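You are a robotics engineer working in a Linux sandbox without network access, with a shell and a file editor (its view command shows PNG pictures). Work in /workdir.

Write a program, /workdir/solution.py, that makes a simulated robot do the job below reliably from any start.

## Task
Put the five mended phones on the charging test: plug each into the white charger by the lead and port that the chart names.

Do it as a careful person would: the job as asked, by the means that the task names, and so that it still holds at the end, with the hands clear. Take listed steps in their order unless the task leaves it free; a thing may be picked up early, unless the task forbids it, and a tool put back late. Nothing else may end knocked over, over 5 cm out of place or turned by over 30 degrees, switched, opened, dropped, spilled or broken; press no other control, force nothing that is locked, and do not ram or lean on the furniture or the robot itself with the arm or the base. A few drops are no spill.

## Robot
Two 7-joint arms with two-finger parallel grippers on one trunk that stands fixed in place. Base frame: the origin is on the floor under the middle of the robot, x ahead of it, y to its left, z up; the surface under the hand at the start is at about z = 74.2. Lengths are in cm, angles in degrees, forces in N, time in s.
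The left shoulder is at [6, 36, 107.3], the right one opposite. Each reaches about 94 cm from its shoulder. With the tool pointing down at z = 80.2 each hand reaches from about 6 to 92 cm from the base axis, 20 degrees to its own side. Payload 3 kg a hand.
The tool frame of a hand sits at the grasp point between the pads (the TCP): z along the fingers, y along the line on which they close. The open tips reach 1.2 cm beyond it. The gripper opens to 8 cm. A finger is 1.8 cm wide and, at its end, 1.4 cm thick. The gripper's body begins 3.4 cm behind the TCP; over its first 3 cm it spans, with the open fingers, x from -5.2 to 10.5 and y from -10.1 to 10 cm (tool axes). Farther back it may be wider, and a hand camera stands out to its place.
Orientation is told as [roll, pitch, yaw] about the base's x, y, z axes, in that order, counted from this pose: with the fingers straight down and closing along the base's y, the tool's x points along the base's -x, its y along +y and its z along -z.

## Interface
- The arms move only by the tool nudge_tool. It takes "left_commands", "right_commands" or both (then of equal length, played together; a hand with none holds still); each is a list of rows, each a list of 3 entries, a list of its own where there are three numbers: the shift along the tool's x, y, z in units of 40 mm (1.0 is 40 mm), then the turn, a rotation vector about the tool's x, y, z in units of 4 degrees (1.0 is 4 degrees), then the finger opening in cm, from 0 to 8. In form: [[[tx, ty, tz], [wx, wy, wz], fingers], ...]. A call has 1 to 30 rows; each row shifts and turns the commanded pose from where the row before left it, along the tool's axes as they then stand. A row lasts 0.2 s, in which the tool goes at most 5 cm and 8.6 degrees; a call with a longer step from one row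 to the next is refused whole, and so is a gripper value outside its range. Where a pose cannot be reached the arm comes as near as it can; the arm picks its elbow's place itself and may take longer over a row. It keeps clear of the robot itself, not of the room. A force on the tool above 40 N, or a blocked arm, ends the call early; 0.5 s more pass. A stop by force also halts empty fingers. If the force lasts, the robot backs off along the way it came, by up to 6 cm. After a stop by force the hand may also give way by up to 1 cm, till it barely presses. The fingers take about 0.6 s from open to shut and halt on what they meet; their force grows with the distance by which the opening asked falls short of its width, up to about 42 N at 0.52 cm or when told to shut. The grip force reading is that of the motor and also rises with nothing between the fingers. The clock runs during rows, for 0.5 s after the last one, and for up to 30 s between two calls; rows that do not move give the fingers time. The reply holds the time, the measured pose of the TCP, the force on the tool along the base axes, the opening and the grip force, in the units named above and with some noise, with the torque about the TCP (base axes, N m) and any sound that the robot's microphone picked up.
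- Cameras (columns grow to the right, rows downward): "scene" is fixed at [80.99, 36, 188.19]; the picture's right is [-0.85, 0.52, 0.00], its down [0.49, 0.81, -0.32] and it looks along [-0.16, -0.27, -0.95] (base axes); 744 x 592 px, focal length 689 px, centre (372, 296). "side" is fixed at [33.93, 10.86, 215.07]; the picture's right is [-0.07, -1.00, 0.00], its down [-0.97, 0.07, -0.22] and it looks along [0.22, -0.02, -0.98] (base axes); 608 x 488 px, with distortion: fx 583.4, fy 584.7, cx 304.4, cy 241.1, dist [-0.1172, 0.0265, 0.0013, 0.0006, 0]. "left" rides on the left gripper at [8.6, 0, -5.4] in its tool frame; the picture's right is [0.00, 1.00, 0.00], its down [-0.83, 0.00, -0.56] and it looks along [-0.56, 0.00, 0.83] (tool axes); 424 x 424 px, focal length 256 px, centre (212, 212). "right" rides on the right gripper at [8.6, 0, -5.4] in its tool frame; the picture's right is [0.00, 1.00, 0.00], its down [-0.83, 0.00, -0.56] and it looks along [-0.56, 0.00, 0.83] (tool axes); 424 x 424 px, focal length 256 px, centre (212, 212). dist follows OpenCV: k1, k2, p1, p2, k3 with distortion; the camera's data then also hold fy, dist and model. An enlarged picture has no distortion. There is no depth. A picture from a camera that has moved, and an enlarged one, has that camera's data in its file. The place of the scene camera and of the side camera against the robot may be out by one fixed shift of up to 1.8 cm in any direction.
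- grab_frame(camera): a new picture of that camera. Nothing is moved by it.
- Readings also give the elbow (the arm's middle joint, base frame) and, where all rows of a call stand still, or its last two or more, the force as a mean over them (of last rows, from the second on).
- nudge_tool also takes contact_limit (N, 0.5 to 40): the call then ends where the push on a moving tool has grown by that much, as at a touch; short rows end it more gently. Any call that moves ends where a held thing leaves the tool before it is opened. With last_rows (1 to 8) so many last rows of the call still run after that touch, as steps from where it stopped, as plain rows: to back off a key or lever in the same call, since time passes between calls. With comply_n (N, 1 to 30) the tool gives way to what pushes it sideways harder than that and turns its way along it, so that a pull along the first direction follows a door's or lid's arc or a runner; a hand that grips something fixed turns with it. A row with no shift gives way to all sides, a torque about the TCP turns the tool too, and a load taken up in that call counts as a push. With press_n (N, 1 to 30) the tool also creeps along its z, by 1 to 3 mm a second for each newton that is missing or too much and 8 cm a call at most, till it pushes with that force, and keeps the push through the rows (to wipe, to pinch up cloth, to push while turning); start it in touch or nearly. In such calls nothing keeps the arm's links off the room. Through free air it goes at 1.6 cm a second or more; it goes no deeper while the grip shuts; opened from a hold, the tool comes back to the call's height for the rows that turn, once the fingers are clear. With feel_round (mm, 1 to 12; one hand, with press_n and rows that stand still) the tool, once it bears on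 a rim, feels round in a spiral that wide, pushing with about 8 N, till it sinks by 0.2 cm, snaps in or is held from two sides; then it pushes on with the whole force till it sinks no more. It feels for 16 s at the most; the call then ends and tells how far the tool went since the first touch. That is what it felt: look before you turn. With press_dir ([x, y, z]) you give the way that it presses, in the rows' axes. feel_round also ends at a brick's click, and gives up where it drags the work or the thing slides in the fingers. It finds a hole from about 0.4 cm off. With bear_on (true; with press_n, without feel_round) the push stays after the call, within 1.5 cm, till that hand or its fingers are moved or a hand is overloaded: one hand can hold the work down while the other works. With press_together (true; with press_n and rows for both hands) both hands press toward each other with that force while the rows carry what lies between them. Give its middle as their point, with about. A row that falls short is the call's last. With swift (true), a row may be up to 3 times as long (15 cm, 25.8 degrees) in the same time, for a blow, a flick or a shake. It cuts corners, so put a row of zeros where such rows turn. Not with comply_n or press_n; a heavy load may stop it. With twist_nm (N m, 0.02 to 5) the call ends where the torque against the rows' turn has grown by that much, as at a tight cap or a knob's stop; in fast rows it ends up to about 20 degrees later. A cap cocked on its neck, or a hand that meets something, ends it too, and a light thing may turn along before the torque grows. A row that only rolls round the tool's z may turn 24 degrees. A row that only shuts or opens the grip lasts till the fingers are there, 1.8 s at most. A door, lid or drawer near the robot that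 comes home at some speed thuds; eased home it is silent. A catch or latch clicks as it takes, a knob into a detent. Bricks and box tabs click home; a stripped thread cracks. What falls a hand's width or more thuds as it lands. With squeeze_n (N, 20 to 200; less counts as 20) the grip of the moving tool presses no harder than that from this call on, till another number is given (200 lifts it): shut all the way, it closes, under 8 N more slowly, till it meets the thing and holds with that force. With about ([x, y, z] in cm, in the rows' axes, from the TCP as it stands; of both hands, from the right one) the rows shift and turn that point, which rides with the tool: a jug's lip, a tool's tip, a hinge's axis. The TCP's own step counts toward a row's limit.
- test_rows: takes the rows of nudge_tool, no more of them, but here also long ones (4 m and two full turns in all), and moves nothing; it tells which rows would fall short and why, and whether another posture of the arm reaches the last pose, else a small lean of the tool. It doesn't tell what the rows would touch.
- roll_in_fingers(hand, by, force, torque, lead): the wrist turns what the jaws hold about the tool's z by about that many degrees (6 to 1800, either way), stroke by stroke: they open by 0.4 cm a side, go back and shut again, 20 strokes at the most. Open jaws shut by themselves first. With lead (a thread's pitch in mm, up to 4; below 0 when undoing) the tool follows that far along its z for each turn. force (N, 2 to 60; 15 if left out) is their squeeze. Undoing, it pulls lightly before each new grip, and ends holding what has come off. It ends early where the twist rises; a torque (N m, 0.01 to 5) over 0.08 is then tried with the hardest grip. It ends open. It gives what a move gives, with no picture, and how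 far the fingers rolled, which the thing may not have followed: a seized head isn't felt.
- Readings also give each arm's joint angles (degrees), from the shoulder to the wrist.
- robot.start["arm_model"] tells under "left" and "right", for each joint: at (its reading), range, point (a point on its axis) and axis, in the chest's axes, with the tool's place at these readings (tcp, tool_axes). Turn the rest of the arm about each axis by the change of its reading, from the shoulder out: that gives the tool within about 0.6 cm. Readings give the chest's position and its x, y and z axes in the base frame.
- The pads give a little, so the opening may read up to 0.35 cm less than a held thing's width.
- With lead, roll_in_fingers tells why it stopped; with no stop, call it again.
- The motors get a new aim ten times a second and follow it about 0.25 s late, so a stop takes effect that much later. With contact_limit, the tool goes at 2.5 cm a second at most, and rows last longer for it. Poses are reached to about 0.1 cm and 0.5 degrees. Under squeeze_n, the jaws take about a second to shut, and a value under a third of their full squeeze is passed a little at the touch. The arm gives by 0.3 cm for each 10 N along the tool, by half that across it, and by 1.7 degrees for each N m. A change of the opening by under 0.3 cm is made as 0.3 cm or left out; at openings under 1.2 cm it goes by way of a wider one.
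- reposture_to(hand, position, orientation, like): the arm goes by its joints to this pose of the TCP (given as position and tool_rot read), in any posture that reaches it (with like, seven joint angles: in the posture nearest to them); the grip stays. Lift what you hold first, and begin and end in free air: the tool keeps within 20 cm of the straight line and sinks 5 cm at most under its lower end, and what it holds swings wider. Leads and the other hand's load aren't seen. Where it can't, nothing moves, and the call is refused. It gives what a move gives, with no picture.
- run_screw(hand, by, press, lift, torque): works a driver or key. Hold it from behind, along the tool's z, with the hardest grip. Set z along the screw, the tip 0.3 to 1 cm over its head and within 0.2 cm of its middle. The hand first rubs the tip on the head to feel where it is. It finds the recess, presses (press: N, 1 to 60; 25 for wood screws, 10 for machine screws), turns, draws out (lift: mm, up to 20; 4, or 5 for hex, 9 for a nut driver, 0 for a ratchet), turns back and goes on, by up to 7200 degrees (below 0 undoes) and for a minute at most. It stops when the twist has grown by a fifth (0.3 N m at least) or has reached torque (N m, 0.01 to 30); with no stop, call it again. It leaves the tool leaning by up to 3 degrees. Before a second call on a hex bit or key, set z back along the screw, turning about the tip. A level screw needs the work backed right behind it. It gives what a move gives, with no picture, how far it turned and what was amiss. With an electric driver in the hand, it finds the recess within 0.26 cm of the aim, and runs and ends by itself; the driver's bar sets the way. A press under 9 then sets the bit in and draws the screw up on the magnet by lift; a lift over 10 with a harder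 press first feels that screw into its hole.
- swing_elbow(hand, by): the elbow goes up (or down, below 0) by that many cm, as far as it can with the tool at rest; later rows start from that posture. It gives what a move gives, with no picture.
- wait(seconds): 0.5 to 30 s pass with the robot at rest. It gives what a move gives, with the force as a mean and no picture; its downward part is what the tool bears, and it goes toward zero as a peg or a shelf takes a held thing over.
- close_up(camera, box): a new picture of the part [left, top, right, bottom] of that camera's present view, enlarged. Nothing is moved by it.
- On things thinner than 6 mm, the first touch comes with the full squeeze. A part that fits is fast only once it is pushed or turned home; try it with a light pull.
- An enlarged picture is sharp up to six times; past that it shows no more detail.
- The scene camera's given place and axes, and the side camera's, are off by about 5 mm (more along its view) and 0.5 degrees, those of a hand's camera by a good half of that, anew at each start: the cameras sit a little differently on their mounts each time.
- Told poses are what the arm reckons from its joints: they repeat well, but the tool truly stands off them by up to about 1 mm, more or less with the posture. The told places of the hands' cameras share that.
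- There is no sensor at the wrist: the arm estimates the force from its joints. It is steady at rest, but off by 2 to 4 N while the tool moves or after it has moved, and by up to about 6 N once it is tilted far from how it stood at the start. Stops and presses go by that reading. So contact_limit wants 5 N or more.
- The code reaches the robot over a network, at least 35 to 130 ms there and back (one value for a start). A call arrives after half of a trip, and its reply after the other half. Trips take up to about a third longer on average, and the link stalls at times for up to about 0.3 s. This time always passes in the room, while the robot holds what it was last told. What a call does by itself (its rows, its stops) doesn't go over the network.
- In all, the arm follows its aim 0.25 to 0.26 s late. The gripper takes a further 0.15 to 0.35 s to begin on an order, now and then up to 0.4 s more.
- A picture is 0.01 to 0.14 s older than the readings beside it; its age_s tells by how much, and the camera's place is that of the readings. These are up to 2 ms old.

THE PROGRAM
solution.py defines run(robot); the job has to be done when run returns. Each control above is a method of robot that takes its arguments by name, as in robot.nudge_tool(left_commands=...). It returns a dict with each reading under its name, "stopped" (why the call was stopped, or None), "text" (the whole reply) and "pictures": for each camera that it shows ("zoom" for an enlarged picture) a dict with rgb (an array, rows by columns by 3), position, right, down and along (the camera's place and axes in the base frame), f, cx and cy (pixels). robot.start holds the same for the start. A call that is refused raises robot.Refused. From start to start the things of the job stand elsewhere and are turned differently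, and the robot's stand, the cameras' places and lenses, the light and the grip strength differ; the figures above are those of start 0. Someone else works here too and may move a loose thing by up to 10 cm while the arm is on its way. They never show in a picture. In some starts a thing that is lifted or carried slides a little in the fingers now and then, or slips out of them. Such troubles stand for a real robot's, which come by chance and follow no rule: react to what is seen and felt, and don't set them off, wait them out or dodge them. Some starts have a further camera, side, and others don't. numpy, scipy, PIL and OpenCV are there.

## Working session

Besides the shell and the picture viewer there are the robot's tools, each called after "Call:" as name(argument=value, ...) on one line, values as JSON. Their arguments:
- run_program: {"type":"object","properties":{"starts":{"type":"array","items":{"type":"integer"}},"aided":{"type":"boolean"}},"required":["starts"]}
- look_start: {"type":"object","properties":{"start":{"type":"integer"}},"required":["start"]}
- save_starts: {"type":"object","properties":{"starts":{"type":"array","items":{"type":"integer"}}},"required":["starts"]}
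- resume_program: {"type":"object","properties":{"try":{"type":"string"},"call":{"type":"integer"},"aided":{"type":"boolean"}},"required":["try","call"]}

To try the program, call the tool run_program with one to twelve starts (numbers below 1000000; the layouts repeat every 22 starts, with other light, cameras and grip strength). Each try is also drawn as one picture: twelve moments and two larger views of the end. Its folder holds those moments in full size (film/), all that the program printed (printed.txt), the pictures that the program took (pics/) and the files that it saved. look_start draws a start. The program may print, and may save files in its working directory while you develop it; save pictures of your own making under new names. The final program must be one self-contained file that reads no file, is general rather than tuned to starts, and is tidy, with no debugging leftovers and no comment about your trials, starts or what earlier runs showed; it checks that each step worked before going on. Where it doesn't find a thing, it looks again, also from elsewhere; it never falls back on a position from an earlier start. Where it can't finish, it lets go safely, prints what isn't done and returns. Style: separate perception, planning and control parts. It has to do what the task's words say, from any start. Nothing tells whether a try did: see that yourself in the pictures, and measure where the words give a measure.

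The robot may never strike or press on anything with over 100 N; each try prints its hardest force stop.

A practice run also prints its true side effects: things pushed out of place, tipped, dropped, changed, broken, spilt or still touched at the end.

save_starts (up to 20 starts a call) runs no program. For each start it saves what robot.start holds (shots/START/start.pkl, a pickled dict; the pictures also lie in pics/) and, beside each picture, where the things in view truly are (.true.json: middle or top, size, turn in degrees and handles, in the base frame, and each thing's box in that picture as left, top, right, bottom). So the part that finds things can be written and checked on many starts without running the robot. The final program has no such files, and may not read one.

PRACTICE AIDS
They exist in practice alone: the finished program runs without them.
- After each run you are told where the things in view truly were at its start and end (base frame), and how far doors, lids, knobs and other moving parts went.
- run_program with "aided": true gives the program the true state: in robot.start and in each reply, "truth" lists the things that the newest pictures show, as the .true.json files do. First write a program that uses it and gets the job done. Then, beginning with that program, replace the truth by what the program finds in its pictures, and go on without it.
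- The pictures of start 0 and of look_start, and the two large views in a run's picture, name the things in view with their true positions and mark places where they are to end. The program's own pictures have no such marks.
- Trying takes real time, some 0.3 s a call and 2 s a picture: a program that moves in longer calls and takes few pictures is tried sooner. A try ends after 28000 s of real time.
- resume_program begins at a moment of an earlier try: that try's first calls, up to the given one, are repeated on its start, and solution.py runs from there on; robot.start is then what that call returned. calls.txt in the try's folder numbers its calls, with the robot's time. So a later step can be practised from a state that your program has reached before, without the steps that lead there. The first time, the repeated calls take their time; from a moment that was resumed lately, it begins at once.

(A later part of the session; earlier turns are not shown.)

```bash
cd /workdir; cat src/f_plan.py
```

```text
# ========================================================================== planning

GRASP_PITCH = -15.0
MOST_ROLL = 22.0
CORD_OPENING = 1.4
FINGER_THICKNESS = 1.45
STAGE = 5.0
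STANDOFF = 2.6
TRAVEL_Z = PHONE_TOP + 5.0
CLEAR_Z = PHONE_TOP + 14.0
HANGING_Z = MAT_Z + CORD_LENGTH + 4.5


@dataclass(frozen=True)
class Pose:
    """A pose of the TCP; a negative pitch tilts the fingers the way that the yaw points."""
    position: np.ndarray
    pitch: float
    yaw: float
    roll: float = 0.0

    @property
    def axes(self):
        return tool_axes(self.pitch, self.yaw, self.roll)

    @property
    def along(self):
        pitch = np.radians(self.pitch)
        return lift(-np.sin(pitch) * heading_vector(self.yaw), -np.cos(pitch))

    def shifted(self, shift):
        return replace(self, position=self.position + shift)

    def moved(self, ahead=0.0, left=0.0, up=0.0):
        """Shifted level along and across its own yaw, and upward."""
        return self.shifted(lift(ahead * heading_vector(self.yaw) + left * heading_vector(self.yaw + 90), up))

    def toward(self, heading, distance):
        return self.shifted(lift(distance * heading_vector(heading), 0))

    def at(self, z):
        return replace(self, position=lift(self.position, z))


REST = {"left": Pose(np.array([32.0, 37.0, 138.0]), 0.0, 0.0),
        "right": Pose(np.array([32.0, -45.0, 138.0]), 0.0, 0.0)}
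READY = {"left": Pose(np.array([35.0, 30.0, 102.0]), 0.0, 0.0),
         "right": Pose(np.array([35.0, -36.0, 102.0]), 0.0, 0.0)}


def touch_height(pitch):
    """How far above a surface the TCP is when the finger tips touch it."""
    return 1.2 * np.cos(np.radians(pitch)) + 0.9 * abs(np.sin(np.radians(pitch)))


def hold_of(kind):
    """Where the middle of a plug's body lies from the TCP, ahead and up, when held to plug in."""
    return 1.62 - kind.length / 2, kind.height / 2 - touch_height(GRASP_PITCH) - 0.06


def plug_grasp(kind, middle, heading):
    """The pose that holds a level plug, whose body has that middle, for plugging in."""
    ahead, up = hold_of(kind)
    return Pose(np.asarray(middle), GRASP_PITCH, heading).moved(-ahead, up=-up)


def seated_grasp(kind, port, heading):
    return plug_grasp(kind, port, heading).moved(-kind.length / 2)


@dataclass(frozen=True)
class Hold:
    """How a plug sits in the fingers: its middle in the tool's frame, and the pitch and roll that level it."""
    kind: PlugKind
    middle: np.ndarray
    pitch: float
    roll: float

    def tip(self, pose):
        """Where the end of its metal is with the hand at a pose."""
        ahead = tool_axes(self.pitch, 0.0, self.roll)[0]
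        return pose.position + pose.axes @ (self.middle + (self.kind.length / 2 + self.kind.metal) * ahead)

    def pointing(self, tip, heading):
        """The pose that points it along a heading, as level as the hand may, with the end of its metal at tip."""
        pose = Pose(tip, self.pitch, heading, np.clip(self.roll, -MOST_ROLL, MOST_ROLL))
        return pose.shifted(tip - self.tip(pose))


@dataclass(frozen=True)
class Grip:
    """How the hand stands to what it takes: its pitch, its turn, and how far back the TCP is."""
    pitch: float
    turn: float
    back: float

    def pose(self, xy, heading):
        return Pose(lift(xy, MAT_Z + touch_height(self.pitch)), self.pitch, heading + self.turn).moved(-self.back)


CARRYING_GRIPS = [Grip(pitch, turn, -1.2 * np.sin(np.radians(pitch)))
                  for turn in (0.0, 180.0) for pitch in (GRASP_PITCH, 0.0)]


def plugging_grip(kind):
    return Grip(GRASP_PITCH, 0.0, hold_of(kind)[0])


class Linkage:
    """The joints of one arm. Postures are rows of seven angles, and many are worked at once."""

    def __init__(self, model, chest):
        self.zero, self.stops, self.lines = (np.array(model[name], float) for name in ("at", "range", "axis"))
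        self.points, self.tcp = (np.add(model[name], chest) for name in ("point", "tcp"))
        self.tool = np.transpose(model["tool_axes"])

    def place(self, postures):
        """The points and the axes of the joints, the TCP, and the tool's axes."""
        turn, shift = np.tile(np.eye(3), (len(postures), 1, 1)), 0
        points, lines = [], []
        for point, line, angles in zip(self.points, self.lines, (postures - self.zero).T):
            points.append(turn @ point + shift)
            lines.append(turn @ line)
            turn = turn @ Rotation.from_rotvec(np.outer(angles, line), degrees=True).as_matrix()
            shift = points[-1] - turn @ point
        return np.stack(points, axis=1), np.stack(lines, axis=1), turn @ self.tcp + shift, turn @ self.tool

    def follow(self, postures, path):
        """The postures at each pose of a path; like the robot, it moves the joints as little as it can."""
        trail = [postures]
        for pose in path:
            points, lines, tcp, tool = self.place(trail[-1])
            rates = np.concatenate([np.cross(lines, tcp[:, None] - points) / 100, lines], axis=2)
            turn = Rotation.from_matrix(pose.axes @ tool.transpose(0, 2, 1)).as_rotvec()
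            miss = np.hstack([(pose.position - tcp) / 100, turn])[..., None]
            steps = rates @ np.linalg.solve(rates.transpose(0, 2, 1) @ rates + 1e-4 * np.eye(6), miss)
            trail.append(trail[-1] + np.clip(np.degrees(steps[..., 0]), -20, 20))
        return np.array(trail)

    def elbows(self, trail):
        return self.place(trail.reshape(-1, 7))[0][:, 3].reshape(*trail.shape[:-1], 3)

    def slack(self, trail):
        """How many degrees the joint that is nearest to a stop has left."""
        return np.minimum(trail - self.stops[:, 0], self.stops[:, 1] - trail).min(axis=-1)


class Reach:
    """What each arm can get to, with its wrist's turn between the stops and its elbow off the wall."""

    UPPER_ARM, FOREARM, WRIST_OFFSET, HAND, ELBOW_RADIUS = 32.65, 39.25, 8.8, 20.7, 12.5

    def __init__(self, start):
        self.arms = {hand: Linkage(start["arm_model"][hand], start["chest position"]) for hand in HANDS}
        self.shoulders = {hand: arm.points[0] for hand, arm in self.arms.items()}
        self.senses = {hand: np.sign(arm.lines[[0, 2, 6], 2]) for hand, arm in self.arms.items()}
        self.stops = {hand: self.senses[hand][2] * arm.stops[6] for hand, arm in self.arms.items()}
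        self.wall = self.shoulders["left"][1] + 18

    def wrist(self, hand, pose):
        return pose.position - self.HAND * pose.along - self.shoulders[hand]

    def elbow_room(self, hand, pose):
        """How far the elbow, which leans back when the hand is high and near, keeps from the left wall."""
        ahead, left, up = np.moveaxis(self.wrist(hand, pose), -1, 0)
        level = np.hypot(ahead, left)
        stretch = np.hypot(level - self.WRIST_OFFSET, up)
        cosine = (stretch ** 2 + self.UPPER_ARM ** 2 - self.FOREARM ** 2) / (2 * self.UPPER_ARM * stretch)
        lean = self.UPPER_ARM * np.cos(np.arcsin(up / stretch) + np.arccos(np.clip(cosine, -1, 1)))
        return self.wall - self.ELBOW_RADIUS - self.shoulders[hand][1] - lean * np.clip(2 * left / level, -1, 1)

    def twist(self, hand, pose):
        """How far the wrist is turned from the middle of its range, and the yaw of that middle."""
        wrist = self.wrist(hand, pose)
        middle = np.degrees(np.arctan2(wrist[..., 1], wrist[..., 0])) + self.stops[hand].mean()
        return wrap(pose.yaw - middle), middle

    def yaw(self, hand, pose):
        """The pose's yaw, counted so that the wrist passes no stop between any two of them."""
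        return sum(self.twist(hand, pose))

    def margin(self, hand, pose):
        """Room to spare in cm, with 4 degrees at the wrist counted as one; below 0 out of reach."""
        wrist, along = self.wrist(hand, pose), pose.along
        depth = np.sum(wrist * along, axis=-1)
        across = np.linalg.norm(wrist - depth[..., None] * along, axis=-1)
        turn = np.ptp(self.stops[hand]) / 2 - np.abs(self.twist(hand, pose)[0])
        resting = REST[HANDS[1 - HANDS.index(hand)]].position
        apart = np.linalg.norm(self.shoulders[hand] + wrist - resting, axis=-1)
        slack = self.UPPER_ARM + self.FOREARM - np.hypot(depth, across - self.WRIST_OFFSET)
        return np.minimum.reduce([slack, turn / 4, apart - 30, self.elbow_room(hand, pose) + 2])

    def path(self, hand, poses, stride):
        """The way from the first pose through the others, a stride at a time."""
        corners = np.array([[*pose.position, pose.pitch, self.yaw(hand, pose), pose.roll] for pose in poses])
        path = []
        for start, end in zip(corners, corners[1:]):
            count = max(np.linalg.norm((end - start)[:3]) / stride, np.linalg.norm((end - start)[3:]) / 7.5, 1)
            path += [Pose(point[:3], *point[3:]) for point in np.linspace(start, end, int(np.ceil(count)) + 1)[1:]]
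        return path

    def trail(self, hand, postures, poses):
        return self.arms[hand].follow(np.atleast_2d(postures), self.path(hand, poses, 3.0))

    def wall_room(self, hand, trail):
        """How far the elbow keeps from the wall all along each trail of postures."""
        return self.wall - self.ELBOW_RADIUS - self.arms[hand].elbows(trail)[..., 1].max(axis=0)

    def strain(self, hand, trail):
        """How near each trail of postures comes to the wall and to the joints' stops; 0 if it keeps well off."""
        slack = self.arms[hand].slack(trail).min(axis=0)
        return 2 * np.maximum(4 - self.wall_room(hand, trail), 0) + np.maximum(12 - slack, 0) / 3

    def best_posture(self, hand, now, poses):
        """The posture to take up at the first pose, coming from the present one, to go on through the others."""
        arm, bearing = self.arms[hand], heading_of(self.wrist(hand, poses[0]))
        turns = [(bearing - swivel, swivel, self.yaw(hand, poses[0]) - bearing) for swivel in span(100, 10)]
        seeds = np.tile([0, 10, 0, 100, 0, 70, 0.0], (len(turns), 1))
        seeds[:, [0, 2, 6]] = self.senses[hand] * turns
        postures = arm.follow(seeds, poses[:1] * 20)[-1]
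        trail = self.trail(hand, postures, poses)
        cost = self.strain(hand, trail) + 0.7 * self.strain(hand, np.linspace(now, postures, 12)[1:])
        cost += 0.01 * np.linalg.norm(postures - now, axis=1) + 0.02 * np.abs(trail[..., 2]).mean(axis=0)
        cost += 9 * np.linalg.norm(arm.place(postures)[2] - poses[0].position, axis=1)
        return postures[np.argmin(cost - 0.25 * arm.elbows(trail)[..., 2].mean(axis=0))]

    def best_hand(self, pose, liked=None):
        return max(HANDS, key=lambda hand: min(self.margin(hand, pose), 6) + (hand == liked))


def box_points(xs, ys, zs):
    return grid(*(np.linspace(a, b, int(abs(b - a) / 1.5) + 2) for a, b in (xs, ys, zs)))


HAND_POINTS = np.vstack([
    box_points((-0.9, 0.9), (-2.7, 2.7), (1.2, 0)),
    box_points((-1.3, 1.3), (-3.9, 3.9), (-1.5, -3.4)),
    box_points((-1.9, 1.9), (-10.2, 10.2), (-3.4, -4.5)),
    box_points((-3.2, 3.2), (-10.2, 10.2), (-5.5, -7)),
    box_points((-5.2, -2.5), (-1.7, 1.7), (-3.8, -6.5)),
    box_points((6.8, 11.8), (-2.2, 2.2), (-3.8, -6.5)),
    grid(np.array([-9, 9]), np.array([-9, 9]), np.array([-21])),
])


def obstacles(station, leads):
    """The boxes that the hand must not meet, with the rack's feet, the chart, the wall and the next bench."""
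    boxes = fixed_boxes(station, leads)
    boxes += [(*RACK[:2], -RACK[2] - 2, RACK[2] + 2, MAT_Z + 0.8), (-99, RACK[0] + 3, -99, 99, 150),
              (-99, 99, LEFT_WALL - 3, 99, 150), (-99, 23, -99, -38, MAT_Z + 3.5)]
    for out, aside in station.local([phone.front for phone in station.phones]):
        boxes.append((0, out, aside - 3.2, aside + 3.2, PHONE_TOP))
    return boxes


def loop_boxes(station, leads):
    """The boxes in which the cords of these leads hang once both of their ends are plugged in."""
    boxes = []
    for lead in leads:
        right, left = sorted(station.local(lead.port(kind, station))[1] for kind in KINDS)
        spread = max(1, 4 - (left - right) / 2)
        boxes += [(0, near, right - spread, left + spread, MAT_Z + height)
                  for near, height in ((9, 6.3), (13, 4.8), (21, 2.8))]
    return boxes


def hand_fits(station, boxes, pose):
    points = pose.position + HAND_POINTS @ pose.axes.T
    tops = np.reshape(boxes, (-1, 5))[:, -1]
    return np.all((station.gaps(boxes, points) > 0.6) | (points[:, 2:] > tops + 0.35))


def widest_opening(station, leads, pose):
    """How far fingers that are down at the table can open without meeting what is fixed on it."""
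    room = station.gaps(fixed_boxes(station, leads), pose.position).min()
    return float(np.clip(2 * (room - FINGER_THICKNESS - 0.7), 3.4, 7.5))


def grounded(station, pose, opening):
    """A pose made for the mat, lowered to the table if the open fingers are beyond the mat's edge."""
    half = opening / 2 + FINGER_THICKNESS
    tips = placed(grid(span(1.2, 1.2), span(half, half)), pose.position, np.float64(pose.yaw))
    return pose.moved(up=-MAT_THICKNESS * (station.local(tips)[:, 0].min() > MAT_EDGE))


def finger_room(scene, lead, length, xy, heading, width, opening):
    """How far the cords and plugs round a grasp, that far along a lead, keep from the patch that the fingers sweep."""
    axes = np.column_stack([heading_vector(heading), heading_vector(heading + 90)])
    own, others = (np.abs((points - xy) @ axes) for points in (scene.clutter[lead], scene.others(lead)))
    grasped = width / 2 + np.where(np.abs(scene.lengths[lead] - length) > 5, 0.2, 0.65)
    points = np.vstack([own[own[:, 1] > grasped], others])
    return np.max(points - (1.0, opening / 2 + FINGER_THICKNESS), axis=1).min(initial=9)


def crowding(room):
    return 40 * ramp(room, 0.1, -0.6) + 2 * ramp(room, 1.0, 0.1)


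@dataclass
class Step:
    """Take a lead at xy and plug it in, or lay it down at goal.

    by_cord is how far behind the plug it is taken; way has the poses that lay the rest of it.
    """
    cost: float
    lead: Lead
    kind: PlugKind
    hand: str
    grip: Grip
    xy: np.ndarray
    heading: float
    by_cord: float = 0.0
    goal: Pose = None
    way: tuple = ()

    @property
    def grasp(self):
        return self.grip.pose(self.xy, self.heading)

    def dearer(self, extra, **changes):
        return replace(self, cost=self.cost + extra, **changes)

    def route(self, start, station):
        """The poses from the table to above the goal, or toward the port.

        A lead that is to be laid out is lifted till it hangs free. A plug that hangs from its
        cord is taken beyond the goal, so that it lands first and is drawn straight.
        """
        height = 6.5 + min(self.by_cord, 3) if self.goal else 9.0
        from_under_rack = np.clip(8 - station.local(start.position)[0], 0, 4)
        poses = [start.toward(station.heading, -from_under_rack).moved(up=height)]
        if self.way:
            top, middle = self.way
            poses += [poses[0].at(top.position[2] + 4), top.moved(up=4), top, middle]
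        if self.goal:
            beyond = self.goal.toward(self.goal.yaw - self.grip.turn, min(self.by_cord, 8))
            poses.append(beyond.moved(up=2 + 1.5 * self.by_cord if self.way else height))
        elif self.kind is SMALL:
            aside = np.mean([station.local(place)[1] for place in (self.lead.port(SMALL, station), self.xy)])
            poses.append(Pose(lift(station.place(15, 0.7 * aside), MAT_Z + 16), GRASP_PITCH, station.heading))
        return poses

    def course(self, station):
        """All that the hand goes through, from the grasp to above where it lets go."""
        end = self.goal or seated_grasp(self.kind, self.lead.port(self.kind, station), station.heading)
        return [self.grasp, *self.route(self.grasp, station), end, end.at(CLEAR_Z)]


def cheapest(steps):
    return min(filter(None, steps), key=lambda step: step.cost, default=None)


class Planner:
    """Chooses the next step, and steers round what has gone wrong before.

    Leads that lie on top, or before the charger, come first. A finished lead hangs in a loop
    that a hand could catch in, so all small plugs are laid clear of the loops before the first.
    """

    EASY = 8.0
    HOPELESS = 99.0

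    def __init__(self, reach):
        self.reach = reach
        self.tried, self.failed, self.upended = [], [], []

    def choose(self, scene, station, leads, kind, busy_hand):
        """The best step for the loose plugs of one kind, or None."""
        self.scene, self.station, self.leads, self.busy_hand = scene, station, leads, busy_hand
        self.boxes = obstacles(station, leads)
        self.loops = loop_boxes(station, [lead for lead in leads if SMALL in lead.plugged])
        loose = [lead for lead in leads if kind not in lead.plugged]
        self.curls = {lead: np.sign(scene.bend(lead, kind) + 40 * lead.curl(station)) or 1 for lead in loose}
        direct = {lead: self.plug_ins(lead, kind) for lead in loose}
        astray = [lead for lead in loose if not any(self.is_in_place(step) for step in direct[lead])]
        steps = []
        for lead in loose:
            rank, burden = self.rank(lead, kind), scene.burden(lead, kind)
            if lead in astray or cheapest(direct[lead]).cost > self.EASY:
                steps += [step.dearer(rank + 5 * burden) for step in self.shifts(lead, kind)]
            too_soon = any(other is not lead for other in astray)
            extra = rank + 5 * burden if kind is LARGE else 18 * burden + 35 * too_soon
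            steps += [step.dearer(extra) for step in direct[lead]]
        return cheapest(map(self.with_lane, steps))

    def note(self, step, badly_placed):
        self.tried.append((step.lead, step.kind, step.goal is None))
        if badly_placed:
            self.failed.append(step.xy)
        elif step.goal and self.is_kinked(step.lead, step.kind):
            self.upended.append((step.lead, step.goal.position[:2]))

    def unkinking(self, step):
        """The step that lays a plug, found on its edge, far off, where its cord takes another shape; or None."""
        self.upended.append((step.lead, step.xy))
        return self.with_goal(replace(step, way=()), *self.spots(step.lead, step.kind))

    def is_kinked(self, lead, kind):
        """Whether a plug that was felt to be on its edge looks so still; its cord is then taken at the kink."""
        plug = self.scene.plugs.get((lead, kind))
        return (plug is None or plug.on_edge) and any(owner is lead for owner, _ in self.upended)

    def is_in_place(self, step):
        return step.kind is LARGE or self.beyond_loops(step.xy) > 0

    def beyond_loops(self, xy):
        out, aside = np.moveaxis(self.station.local(xy), -1, 0)
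        return np.hypot(out - 5, 0.85 * aside) - 17.5

    def rank(self, lead, kind):
        """What it costs to leave the leads before the charger lying, and to take this one."""
        away = distances(self.station.place(15.0, 0.0), self.scene.cords[lead, kind][:, :2])
        return 18 * ramp(away, 3, 16) if kind is LARGE else 0

    def priced(self, step):
        tries = self.tried.count((step.lead, step.kind, step.goal is None))
        failures = sum(np.linalg.norm(xy - step.xy) < (3.0 if step.by_cord else 1.5) for xy in self.failed)
        in_loop = not hand_fits(self.station, self.loops, step.grasp)
        swap = step.hand != self.busy_hand
        return step.dearer(3 * tries + 18 * failures + in_loop * (10 if step.goal else 3) + 0.4 * swap)

    def seated(self, lead, kind):
        return seated_grasp(kind, lead.port(kind, self.station), self.station.heading)

    def kinks(self, lead, hand, start, end, turn=0.0):
        """Whether the wrist must turn a small plug the wrong way round, which leaves a kink in its cord."""
        most = self.station.heading + turn - 90 * self.curls[lead]
        natural = wrap(end.yaw - most) - wrap(start.yaw - most)
        return np.abs(self.reach.yaw(hand, end) - self.reach.yaw(hand, start) - natural) > 180

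    def plugging_hands(self, lead, kind):
        margins = {hand: self.reach.margin(hand, self.seated(lead, kind)) for hand in HANDS}
        return [hand for hand in HANDS if margins[hand] >= min(2.5, max(margins.values()))]

    def allowed(self, hand, pose):
        return (min(self.reach.margin(hand, pose), self.reach.margin(hand, pose.moved(up=8))) > 1
                and hand_fits(self.station, self.boxes, pose))

    def plug_grasps(self, lead, kind, hands, grips):
        plug = self.scene.plugs.get((lead, kind))
        if plug is None:
            return []
        room = finger_room(self.scene, lead, from_large(kind, 0), plug.xy, plug.heading, kind.width, kind.width + 0.8)
        cost = crowding(room) + 10 * ramp(plug.score, 0.7, 0.5) + 30 * self.is_kinked(lead, kind)
        steps = [Step(cost, lead, kind, hand, grip, plug.xy, plug.heading) for hand, grip in product(hands, grips)]
        return [step for step in steps if self.allowed(step.hand, step.grasp)]

    def cord_grasps(self, lead, kind):
        cord, steps = self.scene.cords[lead, kind], []
        best = self.scene.kink(lead, kind) if self.is_kinked(lead, kind) else 0
        for index in range(2, len(cord) - 2, 2):
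            piece, xy, length = cord[index - 2:index + 3], cord[index, :2], cord[index, 4]
            if 1.9 < length < 22 and piece[:, 3].min() > 0.25:
                heading = heading_of(heading_vector(piece[:, 2]).sum(axis=0))
                room = finger_room(self.scene, lead, from_large(kind, length), xy, heading, CORD_THICKNESS, CORD_OPENING)
                at_mat_edge = -1.5 < self.station.local(xy)[0] - MAT_EDGE < 2.3
                cost = 2 + 0.7 * abs(length - best) + crowding(room) + 10 * at_mat_edge
                steps += [Step(cost, lead, kind, hand, grip, xy, heading, length)
                          for hand, grip in product(HANDS, CARRYING_GRIPS)]
        return [step for step in steps if self.allowed(step.hand, step.grasp)]

    def plug_ins(self, lead, kind):
        steps = self.plug_grasps(lead, kind, self.plugging_hands(lead, kind), [plugging_grip(kind)])
        seated = self.seated(lead, kind)
        return [self.priced(step).dearer(4 * (kind is SMALL and self.kinks(lead, step.hand, step.grasp, seated)))
                for step in steps]

    def shifts(self, lead, kind):
        spots, cost = self.spots(lead, kind)
        steps = self.plug_grasps(lead, kind, HANDS, CARRYING_GRIPS) + self.cord_grasps(lead, kind)
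        return [self.priced(step) for step in (self.with_goal(step, spots, cost) for step in steps) if step]

    def spot_cost(self, lead, kind, xy, heading):
        """How poor each place and heading would be for taking that plug up again."""
        body = placed(grid(span(2, 1), np.zeros(1)), xy, heading)
        twin = self.scene.plugs.get((lead, SMALL)) if kind is LARGE else None
        around = [self.scene.others(lead), *(twin.ahead(distance) for distance in span(3, 1) if twin)]
        room = distances(body, np.vstack(around)).min(axis=1)
        grasp, seated = plugging_grip(kind).pose(xy, heading), self.seated(lead, kind)
        awkward = np.min([6 * ramp(self.reach.margin(hand, grasp), 8, 2)
                          + 4 * (kind is SMALL) * self.kinks(lead, hand, grasp, seated)
                          for hand in self.plugging_hands(lead, kind)], axis=0)
        out, aside = self.station.local(xy).T
        cost = 14 * ramp(room, 3.4, 0.8) + 4 * ramp(room, 7, 3.4) + awkward
        if kind is SMALL:
            phone = self.station.local(lead.port(SMALL, self.station))[1]
            cost += 12 * ramp(self.beyond_loops(xy), 5, 1) + 0.15 * np.abs(aside - 1.4 * phone)
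        return cost + self.HOPELESS * ((out > 38) | (out < 11) | (np.abs(aside) > 31))

    def covering(self, lead, *corners):
        """How much it would hinder if this lead's cord lay along each line through the corners."""
        line = np.concatenate([np.linspace(a, b, 12, axis=1) for a, b in zip(corners, corners[1:])], axis=1)
        plugs = [plug.xy for (owner, _), plug in self.scene.plugs.items() if owner is not lead]
        waiting = [self.scene.clutter[other] for other in self.leads if other is not lead and not other.plugged]
        passing, crossing = (distances(line, np.vstack([np.empty((0, 2)), *points])).min(axis=1)
                             for points in (plugs, waiting))
        return 9 * ramp(passing, 5, 2) + 3 * ramp(crossing, 2.5, 1)

    def lanes(self, lead, tail, inward, legs):
        """The ways that a cord could lie with its own bend, from where it leaves its large plug.

        Gives the heading toward that plug and the place of the bend, the heading toward the bend
        and the place of the small plug, and how much each way hinders.
        """
        swing, bend, leg = grid(span(70, 7), np.arange(20.0, 131, 10), legs).T
        first = inward + swing
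        second = first + self.curls[lead] * bend
        apex = tail - leg[:, None] * heading_vector(first)
        spot = apex - (leg[:, None] + 2) * heading_vector(second)
        cost = self.covering(lead, np.broadcast_to(tail, apex.shape), apex, spot)
        cost += np.abs(swing) / 25 + np.abs(bend - 85) / 25 + (max(legs) - leg) / 2
        return first, apex, second, spot, cost + self.HOPELESS * (self.station.local(spot)[:, 0] > 42)

    def spots(self, lead, kind):
        """Rows of (x, y, heading) where a plug could be laid, and how poor each is."""
        station, scene = self.station, self.scene
        if kind is LARGE:
            out, aside, turn = grid(np.arange(14.0, 38, 1.5), span(30, 1.5), span(80, 40)).T
            xy, heading = station.place(out, aside), station.heading + turn
            cost = 0.3 * np.abs(out - 15) + 0.05 * np.abs(aside) + np.abs(turn) / 30
        else:
            legs = CORD_LENGTH / 2 - np.array([1, 3, 6])
            _, _, heading, xy, cost = self.lanes(lead, lead.anchor(LARGE, station)[:2], station.heading, legs)
            heading = heading + 180
        cost += self.spot_cost(lead, kind, xy, heading)
        if (lead, kind) in scene.plugs:
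            cost += 6 * ramp(np.linalg.norm(xy - scene.plugs[lead, kind].xy, axis=1), 4, 2)
        for owner, place in self.upended:
            cost += 20 * (owner is lead) * ramp(np.linalg.norm(xy - place, axis=1), 16, 4)
        return np.column_stack([xy, heading]), cost

    def can_hang(self, step):
        return step.by_cord <= 4.5 and self.reach.margin(step.hand, step.grasp.at(HANGING_Z + 5.5)) > 1.5

    def with_goal(self, step, spots, cost):
        """The step that lays what is grasped down so that the plug comes to the best spot.

        A free lead that cannot be lifted till it hangs is dragged far, which draws its ends apart.
        """
        kind, heading = step.kind, spots[:, 2]
        behind = step.by_cord + STRAIN_RELIEF + kind.length / 2 if step.by_cord else 0
        xy = spots[:, :2] - behind * heading_vector(heading)
        goals = step.grip.pose(xy, heading)
        turn = np.abs(self.reach.yaw(step.hand, goals) - self.reach.yaw(step.hand, step.grasp))
        cost = cost + 0.006 * turn + 6 * (turn > 200) + step.grip.turn / 360
        cost += self.HOPELESS * ((self.reach.margin(step.hand, goals) < 3) | (self.station.local(xy)[:, 0] > 40))
        if kind is SMALL:
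            cost += 25 * self.kinks(step.lead, step.hand, step.grasp, goals, step.grip.turn)
        if other_end(kind) in step.lead.plugged:
            bend = xy - (3 if step.by_cord else 5) * heading_vector(heading)
            stretch = np.linalg.norm(bend - step.lead.anchor(other_end(kind), self.station)[:2], axis=1)
            cost += self.HOPELESS * (stretch + step.by_cord > CORD_LENGTH - 5.5)
        elif not self.can_hang(step):
            cost += 12 * ramp(np.linalg.norm(xy - step.xy, axis=1), CORD_LENGTH, CORD_LENGTH - 8)
        for index in np.argsort(cost)[:min(np.sum(cost < self.HOPELESS), 40)]:
            goal = step.grip.pose(xy[index], heading[index])
            if hand_fits(self.station, self.boxes + self.loops, goal):
                return step.dearer(self.EASY + cost[index], goal=goal)
        return None

    def with_lane(self, step):
        """The step with a way down that lays the hanging lead out, its small plug in the open."""
        lead, turn = step.lead, step.grip.turn
        if lead.plugged:
            return step
        dragged = step.dearer(15)
        if not self.can_hang(step):
            return dragged
        end = step.goal or self.seated(lead, LARGE).moved(-STAGE)
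        tail = end.toward(end.yaw - turn, -2.6 + STAGE * (step.goal is None)).position[:2]
        inward, apex, landing, spot, cost = self.lanes(lead, tail, end.yaw - turn, [CORD_LENGTH / 2])
        cost += self.spot_cost(lead, SMALL, spot, landing + 180) * (0.3 if step.goal else 1)
        top = Pose(lift(spot + 3.5 * heading_vector(landing), HANGING_Z + 1.5), end.pitch, landing + turn)
        middle = Pose(lift(apex, (HANGING_Z + end.position[2]) / 2), end.pitch, (landing + inward) / 2 + turn)
        for pose in (top.moved(up=4), top, middle):
            unwound = np.abs(self.reach.yaw(step.hand, pose) - self.reach.yaw(step.hand, end)) > 180
            cost += self.HOPELESS * (unwound | (self.reach.margin(step.hand, pose) < 1.5))
        best = np.argmin(cost)
        if cost[best] >= self.HOPELESS:
            return dragged
        way = tuple(Pose(pose.position[best], pose.pitch, pose.yaw[best]) for pose in (top, middle))
        return step.dearer(0.5 * min(cost[best], 28), way=way)
```

```bash
cd /workdir; cat src/g_control.py
```

```text
# =========================================================================== control

class Arms:
    """Moves the hands; one works while the other rests.

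    Each move ends a little off its aim, by chance. scatter is the part of the last miss that is
    put down to this, and that the next move therefore does not make up for.
    """

    def __init__(self, robot):
        self.robot, self.state = robot, robot.start
        self.reach = Reach(robot.start)
        self.fingers = {hand: 8.0 for hand in HANDS}
        self.hand = HANDS[0]
        self.heard = set()
        self.scatter = np.zeros(3)

    def reading(self, name):
        return self.state[f"{self.hand}_{name}"]

    def pose(self):
        pitch, roll, yaw = Rotation.from_euler("xyz", self.reading("tool_rot"), True).as_euler("yxz", True)
        return Pose(np.array(self.reading("position"), float), pitch, yaw, roll)

    def still(self, count):
        return [[[0, 0, 0], [0, 0, 0], self.fingers[self.hand]]] * count

    def rows(self, targets, stride):
        """Rows that lead from the present pose through the targets, a stride at a time."""
        start = self.pose().shifted(-self.scatter)
        path = [start, *self.reach.path(self.hand, [start, *targets], stride)]
        rows = []
        for before, after in zip(path, path[1:]):
            shift = (after.position - before.position) @ before.axes
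            turn = Rotation.from_matrix(before.axes.T @ after.axes).as_rotvec(degrees=True)
            rows.append([(shift / 4).tolist(), (turn / 4).tolist(), self.fingers[self.hand]])
        return rows

    def play(self, rows, **options):
        """Play rows on the working hand; gives why they were stopped, or None."""
        self.scatter = np.zeros(3)
        for first in range(0, len(rows), 30):
            self.state = self.robot.nudge_tool(**{f"{self.hand}_commands": rows[first:first + 30]}, **options)
            self.heard.update(*(re.findall(r"\w+", line) for line in re.findall("heard:.*", self.state["text"])))
            if self.state["stopped"]:
                return self.state["stopped"]
        return None

    def reposture(self, target, onward):
        """Go to a pose by the joints, in the best posture for what follows; gives whether that could be done."""
        posture = self.reach.best_posture(self.hand, self.reading("joint angles"), [target, *onward])
        turn = Rotation.from_euler("yxz", [target.pitch, target.roll, target.yaw], True).as_euler("xyz", True)
        try:
            self.state = self.robot.reposture_to(hand=self.hand, position=target.position.tolist(),
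                                                 orientation=turn.tolist(), like=posture.tolist())
        except self.robot.Refused:
            return False
        self.scatter = np.zeros(3)
        return True

    def foresee(self, targets):
        """The postures that the arm would pass on its way through the targets."""
        return self.reach.trail(self.hand, self.reading("joint angles"), [self.pose(), *targets])

    def meets_wall(self, targets):
        trail = self.foresee(targets)
        return self.reach.wall_room(self.hand, trail)[0] < min(self.reach.wall_room(self.hand, trail[:1])[0] - 0.3, 0)

    def go(self, *targets, stride=4.0, **options):
        if self.meets_wall(targets) and self.pose().position[2] > CLEAR_Z - 5:
            self.reposture(self.pose(), targets)
        if self.meets_wall(targets):
            raise Trouble("the elbow would meet the wall")
        stopped = self.play(self.rows(targets, stride) + self.still(1), **options)
        if stopped:
            raise Trouble(f"a move was stopped: {stopped}")
        miss = self.pose().position - targets[-1].position
        if np.linalg.norm(miss) > 0.7 or abs(wrap(self.pose().yaw - targets[-1].yaw)) > 4:
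            raise Trouble("the hand fell short of a pose")
        self.scatter = np.clip(0.65 * miss, -0.06, 0.06)

    def ease_to(self, target, stride, force):
        """Go toward a pose, but not against more than that force; gives whether nothing stopped it."""
        return not self.play(self.rows([target], stride) + self.still(1), contact_limit=force)

    def travel(self, target, onward=()):
        """Go to a pose above everything on the table, in a posture that suits the poses to follow."""
        way = [pose.at(max(pose.position[2], TRAVEL_Z)) for pose in (self.pose(), target)]
        if self.is_resting() or self.reach.strain(self.hand, self.foresee([*way, target, *onward]))[0] > 0:
            self.swing_to(target.at(max(target.position[2], CLEAR_Z)), [target, *onward])
            way = []
        self.go(*way, target)

    def swing_to(self, target, onward=()):
        """Go to a high pose by the joints if the arm can."""
        if self.pose().position[2] < CLEAR_Z - 0.5:
            self.go(self.pose().at(CLEAR_Z))
        if not self.reposture(target, onward):
            self.go(target)

    def is_resting(self):
        return np.linalg.norm(self.pose().position - REST[self.hand].position) < 1

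    def rest(self):
        if not self.is_resting():
            self.swing_to(REST[self.hand])

    def use(self, hand):
        if hand != self.hand:
            self.rest()
            self.hand = hand

    def grip(self, opening):
        """Open or shut the fingers at rest; gives the opening that they come to."""
        self.fingers[self.hand] = opening
        self.play(self.still(4))
        return self.reading("opening")

    def sink(self, target):
        """Go gently down to a pose; gives how far above it the hand was held up."""
        for _ in range(3):
            before = self.pose().position[2]
            if self.ease_to(target, 0.09, 7) or not target.position[2] + 0.1 < self.pose().position[2] < before - 0.08:
                break
        return self.pose().position[2] - target.position[2]

    def push(self, target, force):
        """Go slowly toward a pose till that force is met, and ease off; gives how far short it stays."""
        stride = max(np.linalg.norm(target.position - self.pose().position) / 28, 0.06)
        if self.ease_to(target, stride, force):
            strain = (self.pose().position - target.position) @ self.pose().axes
            self.play([[(strain / 4).tolist(), [0, 0, 0], self.fingers[self.hand]], *self.still(1)])
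        return (target.position - self.pose().position)[:2] @ heading_vector(target.yaw)


class Eyes:
    """Takes pictures with the working hand's camera, corrected for its mount and its colour cast."""

    def __init__(self, arms):
        self.arms, self.robot = arms, arms.robot
        self.lenses = {hand: View.of(arms.robot.start["pictures"][hand]) for hand in HANDS}
        self.places = {hand: CAMERA_PLACE for hand in HANDS}
        self.whites = {hand: np.ones(3) for hand in HANDS}

    def take(self, box=None):
        hand = self.arms.hand
        if box is None:
            view = View.of(self.robot.grab_frame(camera=hand)["pictures"][hand])
        else:
            view = View.of(self.robot.close_up(camera=hand, box=[int(edge) for edge in box])["pictures"]["zoom"])
        position = self.arms.pose().position + self.places[hand] @ CAMERA_AXES.T @ view.axes
        return replace(view, rgb=(view.rgb / self.whites[hand]).astype(np.float32), position=position)

    def calibrate(self, opening):
        hand, size = self.arms.hand, len(self.lenses[self.arms.hand].rgb)
        self.whites[hand] = self.whites[hand] * white_of(self.take().rgb)
        self.places[hand] = find_camera_place(self.take(np.array([1, 2, 3, 4]) * size / 4), opening)

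    def detailed(self, parts):
        """The whole view, put together from parts by parts enlarged pictures."""
        whole = self.take()
        side = -(-len(whole.rgb) // parts)
        starts = np.round(np.linspace(0, len(whole.rgb) - side, parts))
        return View.joined(whole, [self.take([x, y, x + side, y + side]) for y, x in grid(starts, starts)])

    def close(self, point, radius):
        """An enlarged picture of what lies within a radius of a point."""
        pose, lens = self.arms.pose(), self.lenses[self.arms.hand]
        local = (point - pose.position) @ pose.axes
        middle = in_tool_frame(lens, self.places[self.arms.hand]).pixels(local)
        half = int(np.clip(radius * lens.focal / np.linalg.norm(local - CAMERA_PLACE), 36, 200))
        x, y = np.clip(middle, half, len(lens.rgb) - half).astype(int)
        return self.take([x - half, y - half, x + half, y + half])

    def held(self, kind):
        """An enlarged picture of the plug between the fingers, in the tool's frame."""
        ahead, up = hold_of(kind)
        view = self.close(self.arms.pose().moved(ahead, up=up).position, 1.9)
        return in_tool_frame(view, self.places[self.arms.hand])


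def first_that_works(attempt, options):
    """The result of the first option that gives no trouble."""
    trouble = Trouble("there is no way to try")
    for option in options:
        try:
            return attempt(option)
        except Trouble as error:
            trouble = error
    raise trouble


class Job:
    """The whole job, step by step."""

    ROUNDS = 60
    SNAG = 8.0
    LOOSE = 0.3
    AIMS = (((0, 0), (0, 0.14), (-0.13, -0.07), (0.13, -0.07)),
            ((0, 0), (0, -0.14), (-0.13, 0.07), (0.13, 0.07)),
            ((0, 0), (-0.2, 0), (0.2, 0), (0, 0.24)))

    def __init__(self, robot):
        self.arms = Arms(robot)
        self.eyes = Eyes(self.arms)
        self.reach = self.arms.reach
        self.planner = Planner(self.reach)
        self.station, self.leads = None, []
        self.trail = []
        self.port_missed = False

    # Looking round

    def look_from(self, pose, parts, fingers):
        self.arms.use(self.reach.best_hand(pose, self.arms.hand))
        self.arms.swing_to(pose)
        self.arms.grip(fingers)
        return self.eyes.detailed(parts)

    def over_station(self, out, aside, height, pitch):
        return Pose(lift(self.station.place(out, aside), MAT_Z + height), pitch, self.station.heading)

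    def calibrate(self, hand):
        def attempt(option):
            opening, pitch = option
            self.arms.travel(replace(READY[hand], pitch=pitch))
            self.eyes.calibrate(self.arms.grip(opening))

        self.arms.use(hand)
        first_that_works(attempt, [(3.6, 10.0), (2.4, 25.0), (3.0, -10.0)])

    def find_phones(self):
        places = [(52, 6, 112), (45, 0, 112), (58, 12, 110), (50, -10, 114), (50, 22, 114), (38, 6, 116)]
        poses = [Pose(np.array(place, float), -5.0, 0.0) for place in places]
        return first_that_works(lambda pose: find_station(self.look_from(pose, 2, 8.0)), poses)

    def read_orders(self):
        def attempt(places):
            near, far = (self.over_station(*place) for place in places)
            glyphs, sockets = find_charger_numbers(self.look_from(near, 2, 8.0), self.station)
            return match_chart(read_chart(self.look_from(far, 2, 8.0)), self.station, glyphs, sockets)

        charger = [(12, 0, 22, 0), (15, 4, 26, 0), (10, -4, 20, -5)]
        chart = [(15, 0, 30, -35), (13, 6, 30, -38), (13, -6, 30, -38), (20, 0, 34, -32)]
        return first_that_works(attempt, zip(charger * 4, chart * 3))

    def next_step(self, kind):
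        """Look the table over, from elsewhere too while a plug is missing, and choose a step."""
        options = []
        for out, aside in ((19.5, 0), (21, 17), (21, -17), (33, 0)):
            view = self.look_from(self.over_station(out, aside, 37, 22), 3, 0.0)
            scene = Scene(view, self.station, self.leads)
            step = self.planner.choose(scene, self.station, self.leads, kind, self.arms.hand)
            missing = sum(kind not in lead.plugged and (lead, kind) not in scene.plugs for lead in self.leads)
            if step and not missing:
                return step
            options.append(step and step.dearer(30 * missing))
        return cheapest(options)

    # Taking and laying down

    def aim(self, step):
        """Look closely at what is to be grasped, and give the pose that grasps it."""
        hovers = [replace(step.grasp.moved(2, up=10), pitch=0.0), step.grasp.moved(up=10)]
        hover = next((pose for pose in hovers if self.reach.margin(step.hand, pose) > 1), hovers[-1])
        self.arms.travel(hover, step.course(self.station))
        tinted = Tinted(self.eyes.close(lift(step.xy, MAT_Z + 0.4), 4.5), step.lead.colour)
        if step.by_cord:
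            xy, heading, score = fit_cord(tinted, step.xy, step.heading)
        else:
            plug = fit_loose_plug(tinted, step.kind, step.xy, step.heading)
            xy, heading, score = plug.xy, plug.heading, plug.score
        if score < 0.4:
            raise Trouble("the lead is not where it was seen")
        return step.grip.pose(xy, heading)

    def take(self, step):
        arms = self.arms
        arms.use(step.hand)
        arms.fingers[step.hand] = CORD_OPENING if step.by_cord else step.kind.width + 0.8
        grasp = grounded(self.station, self.aim(step), arms.fingers[step.hand])
        arms.go(grasp.at(TRAVEL_Z - 1), grasp.moved(up=3))
        arms.go(grasp.moved(up=0.9), stride=0.7, contact_limit=10)
        if arms.sink(grasp.moved(up=0.03 if step.by_cord else 0.07)) > 0.17:
            raise Trouble("something lies under the fingers")
        arms.grip(0.0)

    def is_on_edge(self, step):
        return not step.by_cord and -0.25 < self.arms.reading("opening") - step.kind.height < 0.15

    def check_hold(self, step):
        """A plug that is only to be laid elsewhere may be held by its flat sides too."""
        least, most = (step.kind.height if step.goal else step.kind.width) - 0.3, step.kind.width + 0.1
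        if step.by_cord:
            least, most = 0.05, CORD_THICKNESS - 0.02
        if not least < self.arms.reading("opening") < most:
            raise Trouble(f"the fingers do not hold the lead properly: {self.arms.reading('opening')} cm")

    def carry(self, step, pose):
        """Take what is held to a pose, minding for snags."""
        self.arms.go(pose, stride=0.9, contact_limit=self.SNAG)
        self.check_hold(step)

    def haul(self, step):
        """Lift what was taken and bring it along the step's route, remembering the way back."""
        self.check_hold(step)
        self.trail = [self.arms.pose()]
        for pose in step.route(self.trail[0], self.station):
            self.carry(step, pose)
            self.trail.append(pose)

    def lay_down(self, pose):
        """Put down what is held. A cord is let go from higher up, or it might spring up onto a pad."""
        self.arms.ease_to(pose.moved(up=0.6), 0.5, self.SNAG)
        self.arms.ease_to(pose.moved(up=0.12), 0.12, self.SNAG)
        if self.arms.reading("opening") < CORD_THICKNESS:
            self.arms.ease_to(pose.moved(up=3.5), 1.0, self.SNAG)
        self.release(0.9, widest_opening(self.station, self.leads, pose))

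    def release(self, rise, wide=4.4):
        """Open a little, rise clear, and open wide so that no cord stays on top of a pad."""
        arms, self.trail = self.arms, []
        arms.grip(max(arms.reading("opening") + 0.75, CORD_OPENING))
        up, right = rise * heading_vector(arms.pose().roll)
        arms.ease_to(arms.pose().moved(0, -right, up), 1.0, 15)
        arms.grip(wide)

    # Plugging in

    def find_port(self, step):
        """See the port from beside it and from the stage before it, and the plug on the way there."""
        kind, heading = step.kind, self.station.heading
        near = step.lead.port(kind, self.station)
        inward = -1 if self.station.local(near)[1] > 0 else 1

        def stage(port):
            return seated_grasp(kind, port, heading).moved(-STAGE)

        def attempt(side):
            self.carry(step, stage(near).moved(*side))
            beside, port = self.eyes.close(near, 3.0), near
            self.carry(step, stage(near).moved(-2, up=3))
            from_above = self.eyes.held(kind)
            for _ in range(2):
                self.carry(step, stage(port))
                before, (port, score) = port, fit_port([self.eyes.close(port, 2.2), beside], kind, near, heading)
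                if abs(self.station.local(port)[1] - self.station.local(before)[1]) < 0.2:
                    break
            self.port_missed = score < 0.6
            if self.port_missed:
                raise Trouble("the port does not show")
            return port, [from_above, self.eyes.held(kind)]

        return first_that_works(attempt, [(2, 6.5 * inward, 4), (2, 3.5 * inward, 7), (0, -6 * inward, 4)])

    def find_hold(self, kind, views, least_fit):
        """How the plug sits in the fingers; None if it can't be made out or is too far askew."""
        level, (ahead, up) = tool_axes(GRASP_PITCH, 0.0), hold_of(kind)
        middle, (pitch, roll), score = fit_held_plug(views, kind, np.array([ahead, 0, up]) @ level, level)
        usable = score > least_fit and -16 < pitch < 22 and abs(roll) < MOST_ROLL + 10
        return Hold(kind, middle, GRASP_PITCH + pitch, roll) if usable else None

    def sight(self, kind, port):
        """The place of a port as it shows from just before it, over the held plug; None if it is hidden."""
        seen, score = fit_port([self.eyes.close(port, 2.0)], kind, port, self.station.heading)
        return seen if score > 0.6 and np.linalg.norm(seen - port) < 0.45 else None

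    def seat(self, kind, seated, aims):
        """Push the plug straight at the port, and at places just round it; gives whether it got in."""
        arms, overrun = self.arms, 1.2
        arms.heard.discard("snap")
        for left, up in aims:
            aim = seated.moved(0, left, up)
            arms.go(aim.moved(-kind.metal - 0.5), stride=0.5)
            depth = kind.metal + overrun - arms.push(aim.moved(overrun), kind.push)
            if "snap" not in arms.heard and 0.15 < depth < 0.33:
                depth += 1.5 - arms.push(arms.pose().moved(1.5), kind.push + 3)
            if "snap" in arms.heard or depth >= 0.33:
                return True
            arms.go(arms.pose().moved(-max(depth, 0) - 0.5), stride=0.3)
        return False

    def straighten(self, kind):
        """Turn the hand about the tip of a plug that is in the mouth of its port, till the plug lies level."""
        hold = self.find_hold(kind, [self.eyes.held(kind)], 0.75)
        if hold:
            start, heading = self.arms.pose(), self.station.heading
            self.arms.ease_to(hold.pointing(hold.tip(start), heading), 0.1, 12)

    def drive_home(self, force):
        """Push a plug that is in its port on, till it goes no farther."""
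        for _ in range(4):
            if self.arms.push(self.arms.pose().moved(1.5), force) > 1.4:
                return

    def sticks(self, lead, port):
        """Whether a small plug that has not snapped is in its port: its phone then follows it, and is pushed back."""
        self.arms.go(self.arms.pose().moved(-STANDOFF), stride=0.3)
        colour = self.station.phones[lead.phone].colour
        follows = covers_port(self.eyes.close(port, 2.0), colour, port, self.station.heading)
        if follows:
            self.drive_home(SMALL.push)
        return follows

    def insert(self, step, aims):
        """One go at the port; gives the port's place if the plug is in it."""
        arms, kind = self.arms, step.kind
        port, views = self.find_port(step)
        hold = self.find_hold(kind, views, 0.5)
        if hold is None:
            return None
        seated = hold.pointing(port, self.station.heading).moved(kind.metal, up=0.03)
        near = seated.moved(-STANDOFF)
        arms.go(arms.pose().moved(up=1.0), near.moved(up=1.0), near, stride=1.0)
        seen = self.sight(kind, port)
        if seen is not None:
            port, seated = seen, seated.shifted(seen - port)
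        if self.seat(kind, seated, aims):
            if "snap" not in arms.heard:
                self.check_hold(step)
                self.straighten(kind)
            self.drive_home(kind.push)
            if kind is SMALL and self.station.local(port)[0] > 0.4:
                port = lift(self.station.place(-0.2, self.station.local(port)[1]), port[2])
                self.station.phones[step.lead.phone].front = port[:2]
            if "snap" in arms.heard or kind is SMALL and self.sticks(step.lead, port):
                return port
        self.check_hold(step)
        arms.go(near, near.moved(-2.0, up=2), stride=0.5)
        return None

    def plug_in(self, step):
        for aims in self.AIMS:
            port = self.insert(step, aims)
            if port is not None:
                step.lead.plugged[step.kind] = port
                self.release(3.0)
                if "snap" not in self.arms.heard:
                    self.check_plug(step.lead, step.kind, -np.inf)
                return
        raise Trouble("the plug does not go in")

    def push_home(self, lead, plug):
        """Grasp a plug that stands out of its port and push it the rest of the way."""
        arms, kind = self.arms, plug.kind
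        grasp = plug_grasp(kind, lift(plug.xy, lead.plugged[kind][2]), self.station.heading)
        arms.use(self.reach.best_hand(grasp, arms.hand))
        arms.fingers[arms.hand] = kind.width + 0.65
        arms.travel(grasp.moved(up=3))
        arms.go(grasp, stride=0.4, contact_limit=8)
        if abs(arms.grip(0.0) - kind.width) < 0.3:
            self.straighten(kind)
            self.drive_home(kind.push + 3)
        else:
            del lead.plugged[kind]
        self.release(3.0)

    def inspect(self, lead, kind):
        """The plug at a port and how far it stands out, seen from the side; or None."""
        port, heading = lead.plugged[kind], self.station.heading
        middle = port - lift(heading_vector(heading), 0) * kind.length / 2
        hand = self.reach.best_hand(seated_grasp(kind, port, heading), self.arms.hand)
        side = -1 if hand == "left" else 1
        self.arms.use(hand)
        self.arms.fingers[hand] = 4.0
        for turn, pitch, ahead in ((90, -5, 2), (60, -15, 2), (30, -15, 1), (0, -15, 0), (0, -15, -3)):
            pose = Pose(middle, pitch, heading + side * turn).moved(ahead, up=11)
            if self.reach.margin(hand, pose) > 1:
                self.arms.travel(pose)
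                seen = find_gap(self.eyes.close(middle, 5.0), self.station, lead, kind)
                if seen:
                    return seen
        return None

    def check_plug(self, lead, kind, allowed):
        """Look at a plug in its port, and push it home if it stands out too far; gives whether all was well."""
        seen = self.inspect(lead, kind)
        if seen is None:
            del lead.plugged[kind]
        elif seen[1] > allowed:
            self.push_home(lead, seen[0])
        return seen is not None and seen[1] <= allowed

    def check_plugs(self, kind):
        leads = [lead for lead in self.leads if kind in lead.plugged]
        leads.sort(key=lambda lead: -self.station.local(lead.plugged[kind])[1])
        return all([self.check_plug(lead, kind, self.LOOSE) for lead in leads])

    # The order of the work

    def carry_out(self, step):
        try:
            self.take(step)
            if self.is_on_edge(step):
                step = self.planner.unkinking(step) or step
            self.haul(step)
            if step.goal:
                self.lay_down(step.goal)
            else:
                self.plug_in(step)
        except Trouble:
            slipped = bool(self.trail) and self.arms.reading("opening") < 0.05
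            self.planner.note(step, badly_placed=not slipped)
            raise
        self.planner.note(step, badly_placed=False)

    def let_go(self):
        """Take whatever is still held back the way it came, put it down, and lift the hand."""
        arms = self.arms
        if self.trail and arms.reading("opening") > 0.05:
            place = self.trail[0]
            for pose in reversed(self.trail[1:]):
                if not any(arms.ease_to(pose, 0.9, self.SNAG) for _ in range(2)):
                    place = arms.pose().at(place.position[2])
                    break
            arms.ease_to(place.moved(up=1.0), 0.7, self.SNAG)
            self.lay_down(place)
        elif self.trail or arms.pose().position[2] < TRAVEL_Z - 1:
            self.release(0.9)
        if arms.pose().position[2] < TRAVEL_Z:
            arms.play(arms.rows([arms.pose().at(TRAVEL_Z)], 1.0))

    def loose_ends(self):
        return [(lead, kind) for kind in KINDS for lead in self.leads if kind not in lead.plugged]

    def work(self):
        """Gives whether all ten plugs were seen to be home at the end."""
        for hand in HANDS:
            self.calibrate(hand)
        self.station = self.find_phones()
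        self.reach.wall = self.station.place(0.0, LEFT_WALL)[1]
        self.leads = self.read_orders()
        charger_checked, idle = False, 0
        for _ in range(self.ROUNDS):
            loose = self.loose_ends()
            try:
                if "pop" in self.arms.heard:
                    self.arms.heard.remove("pop")
                    for kind in KINDS:
                        self.check_plugs(kind)
                    continue
                if self.port_missed:
                    self.port_missed = False
                    self.station.phones = self.find_phones().phones
                if not loose:
                    if self.check_plugs(SMALL) and self.check_plugs(LARGE):
                        return True
                    continue
                step = self.next_step(loose[0][1])
                idle = 0 if step else idle + 1
                if step and step.kind is SMALL and not step.goal and not charger_checked:
                    charger_checked = True
                    if not self.check_plugs(LARGE):
                        continue
                if step:
                    self.carry_out(step)
                elif idle == 2:
                    break
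            except Trouble as trouble:
                print(f"Trying again: {trouble}")
                self.let_go()
        return False


def run(robot):
    job = Job(robot)
    try:
        done = job.work()
    except (Trouble, robot.Refused) as trouble:
        print(f"Stopped: {trouble}")
        done = False
        job.let_go()
    try:
        job.arms.rest()
    except Trouble as trouble:
        print(f"The hand did not get to its rest: {trouble}")
    if done:
        print("All five phones are plugged in as the chart says.")
    for lead, kind in job.loose_ends():
        print(f"Not done: the {kind.name} plug of the lead for phone {lead.phone + 1} from the left.")
    if not done and not job.loose_ends():
        print("Not done: the plugs were not all seen to be home.")
```

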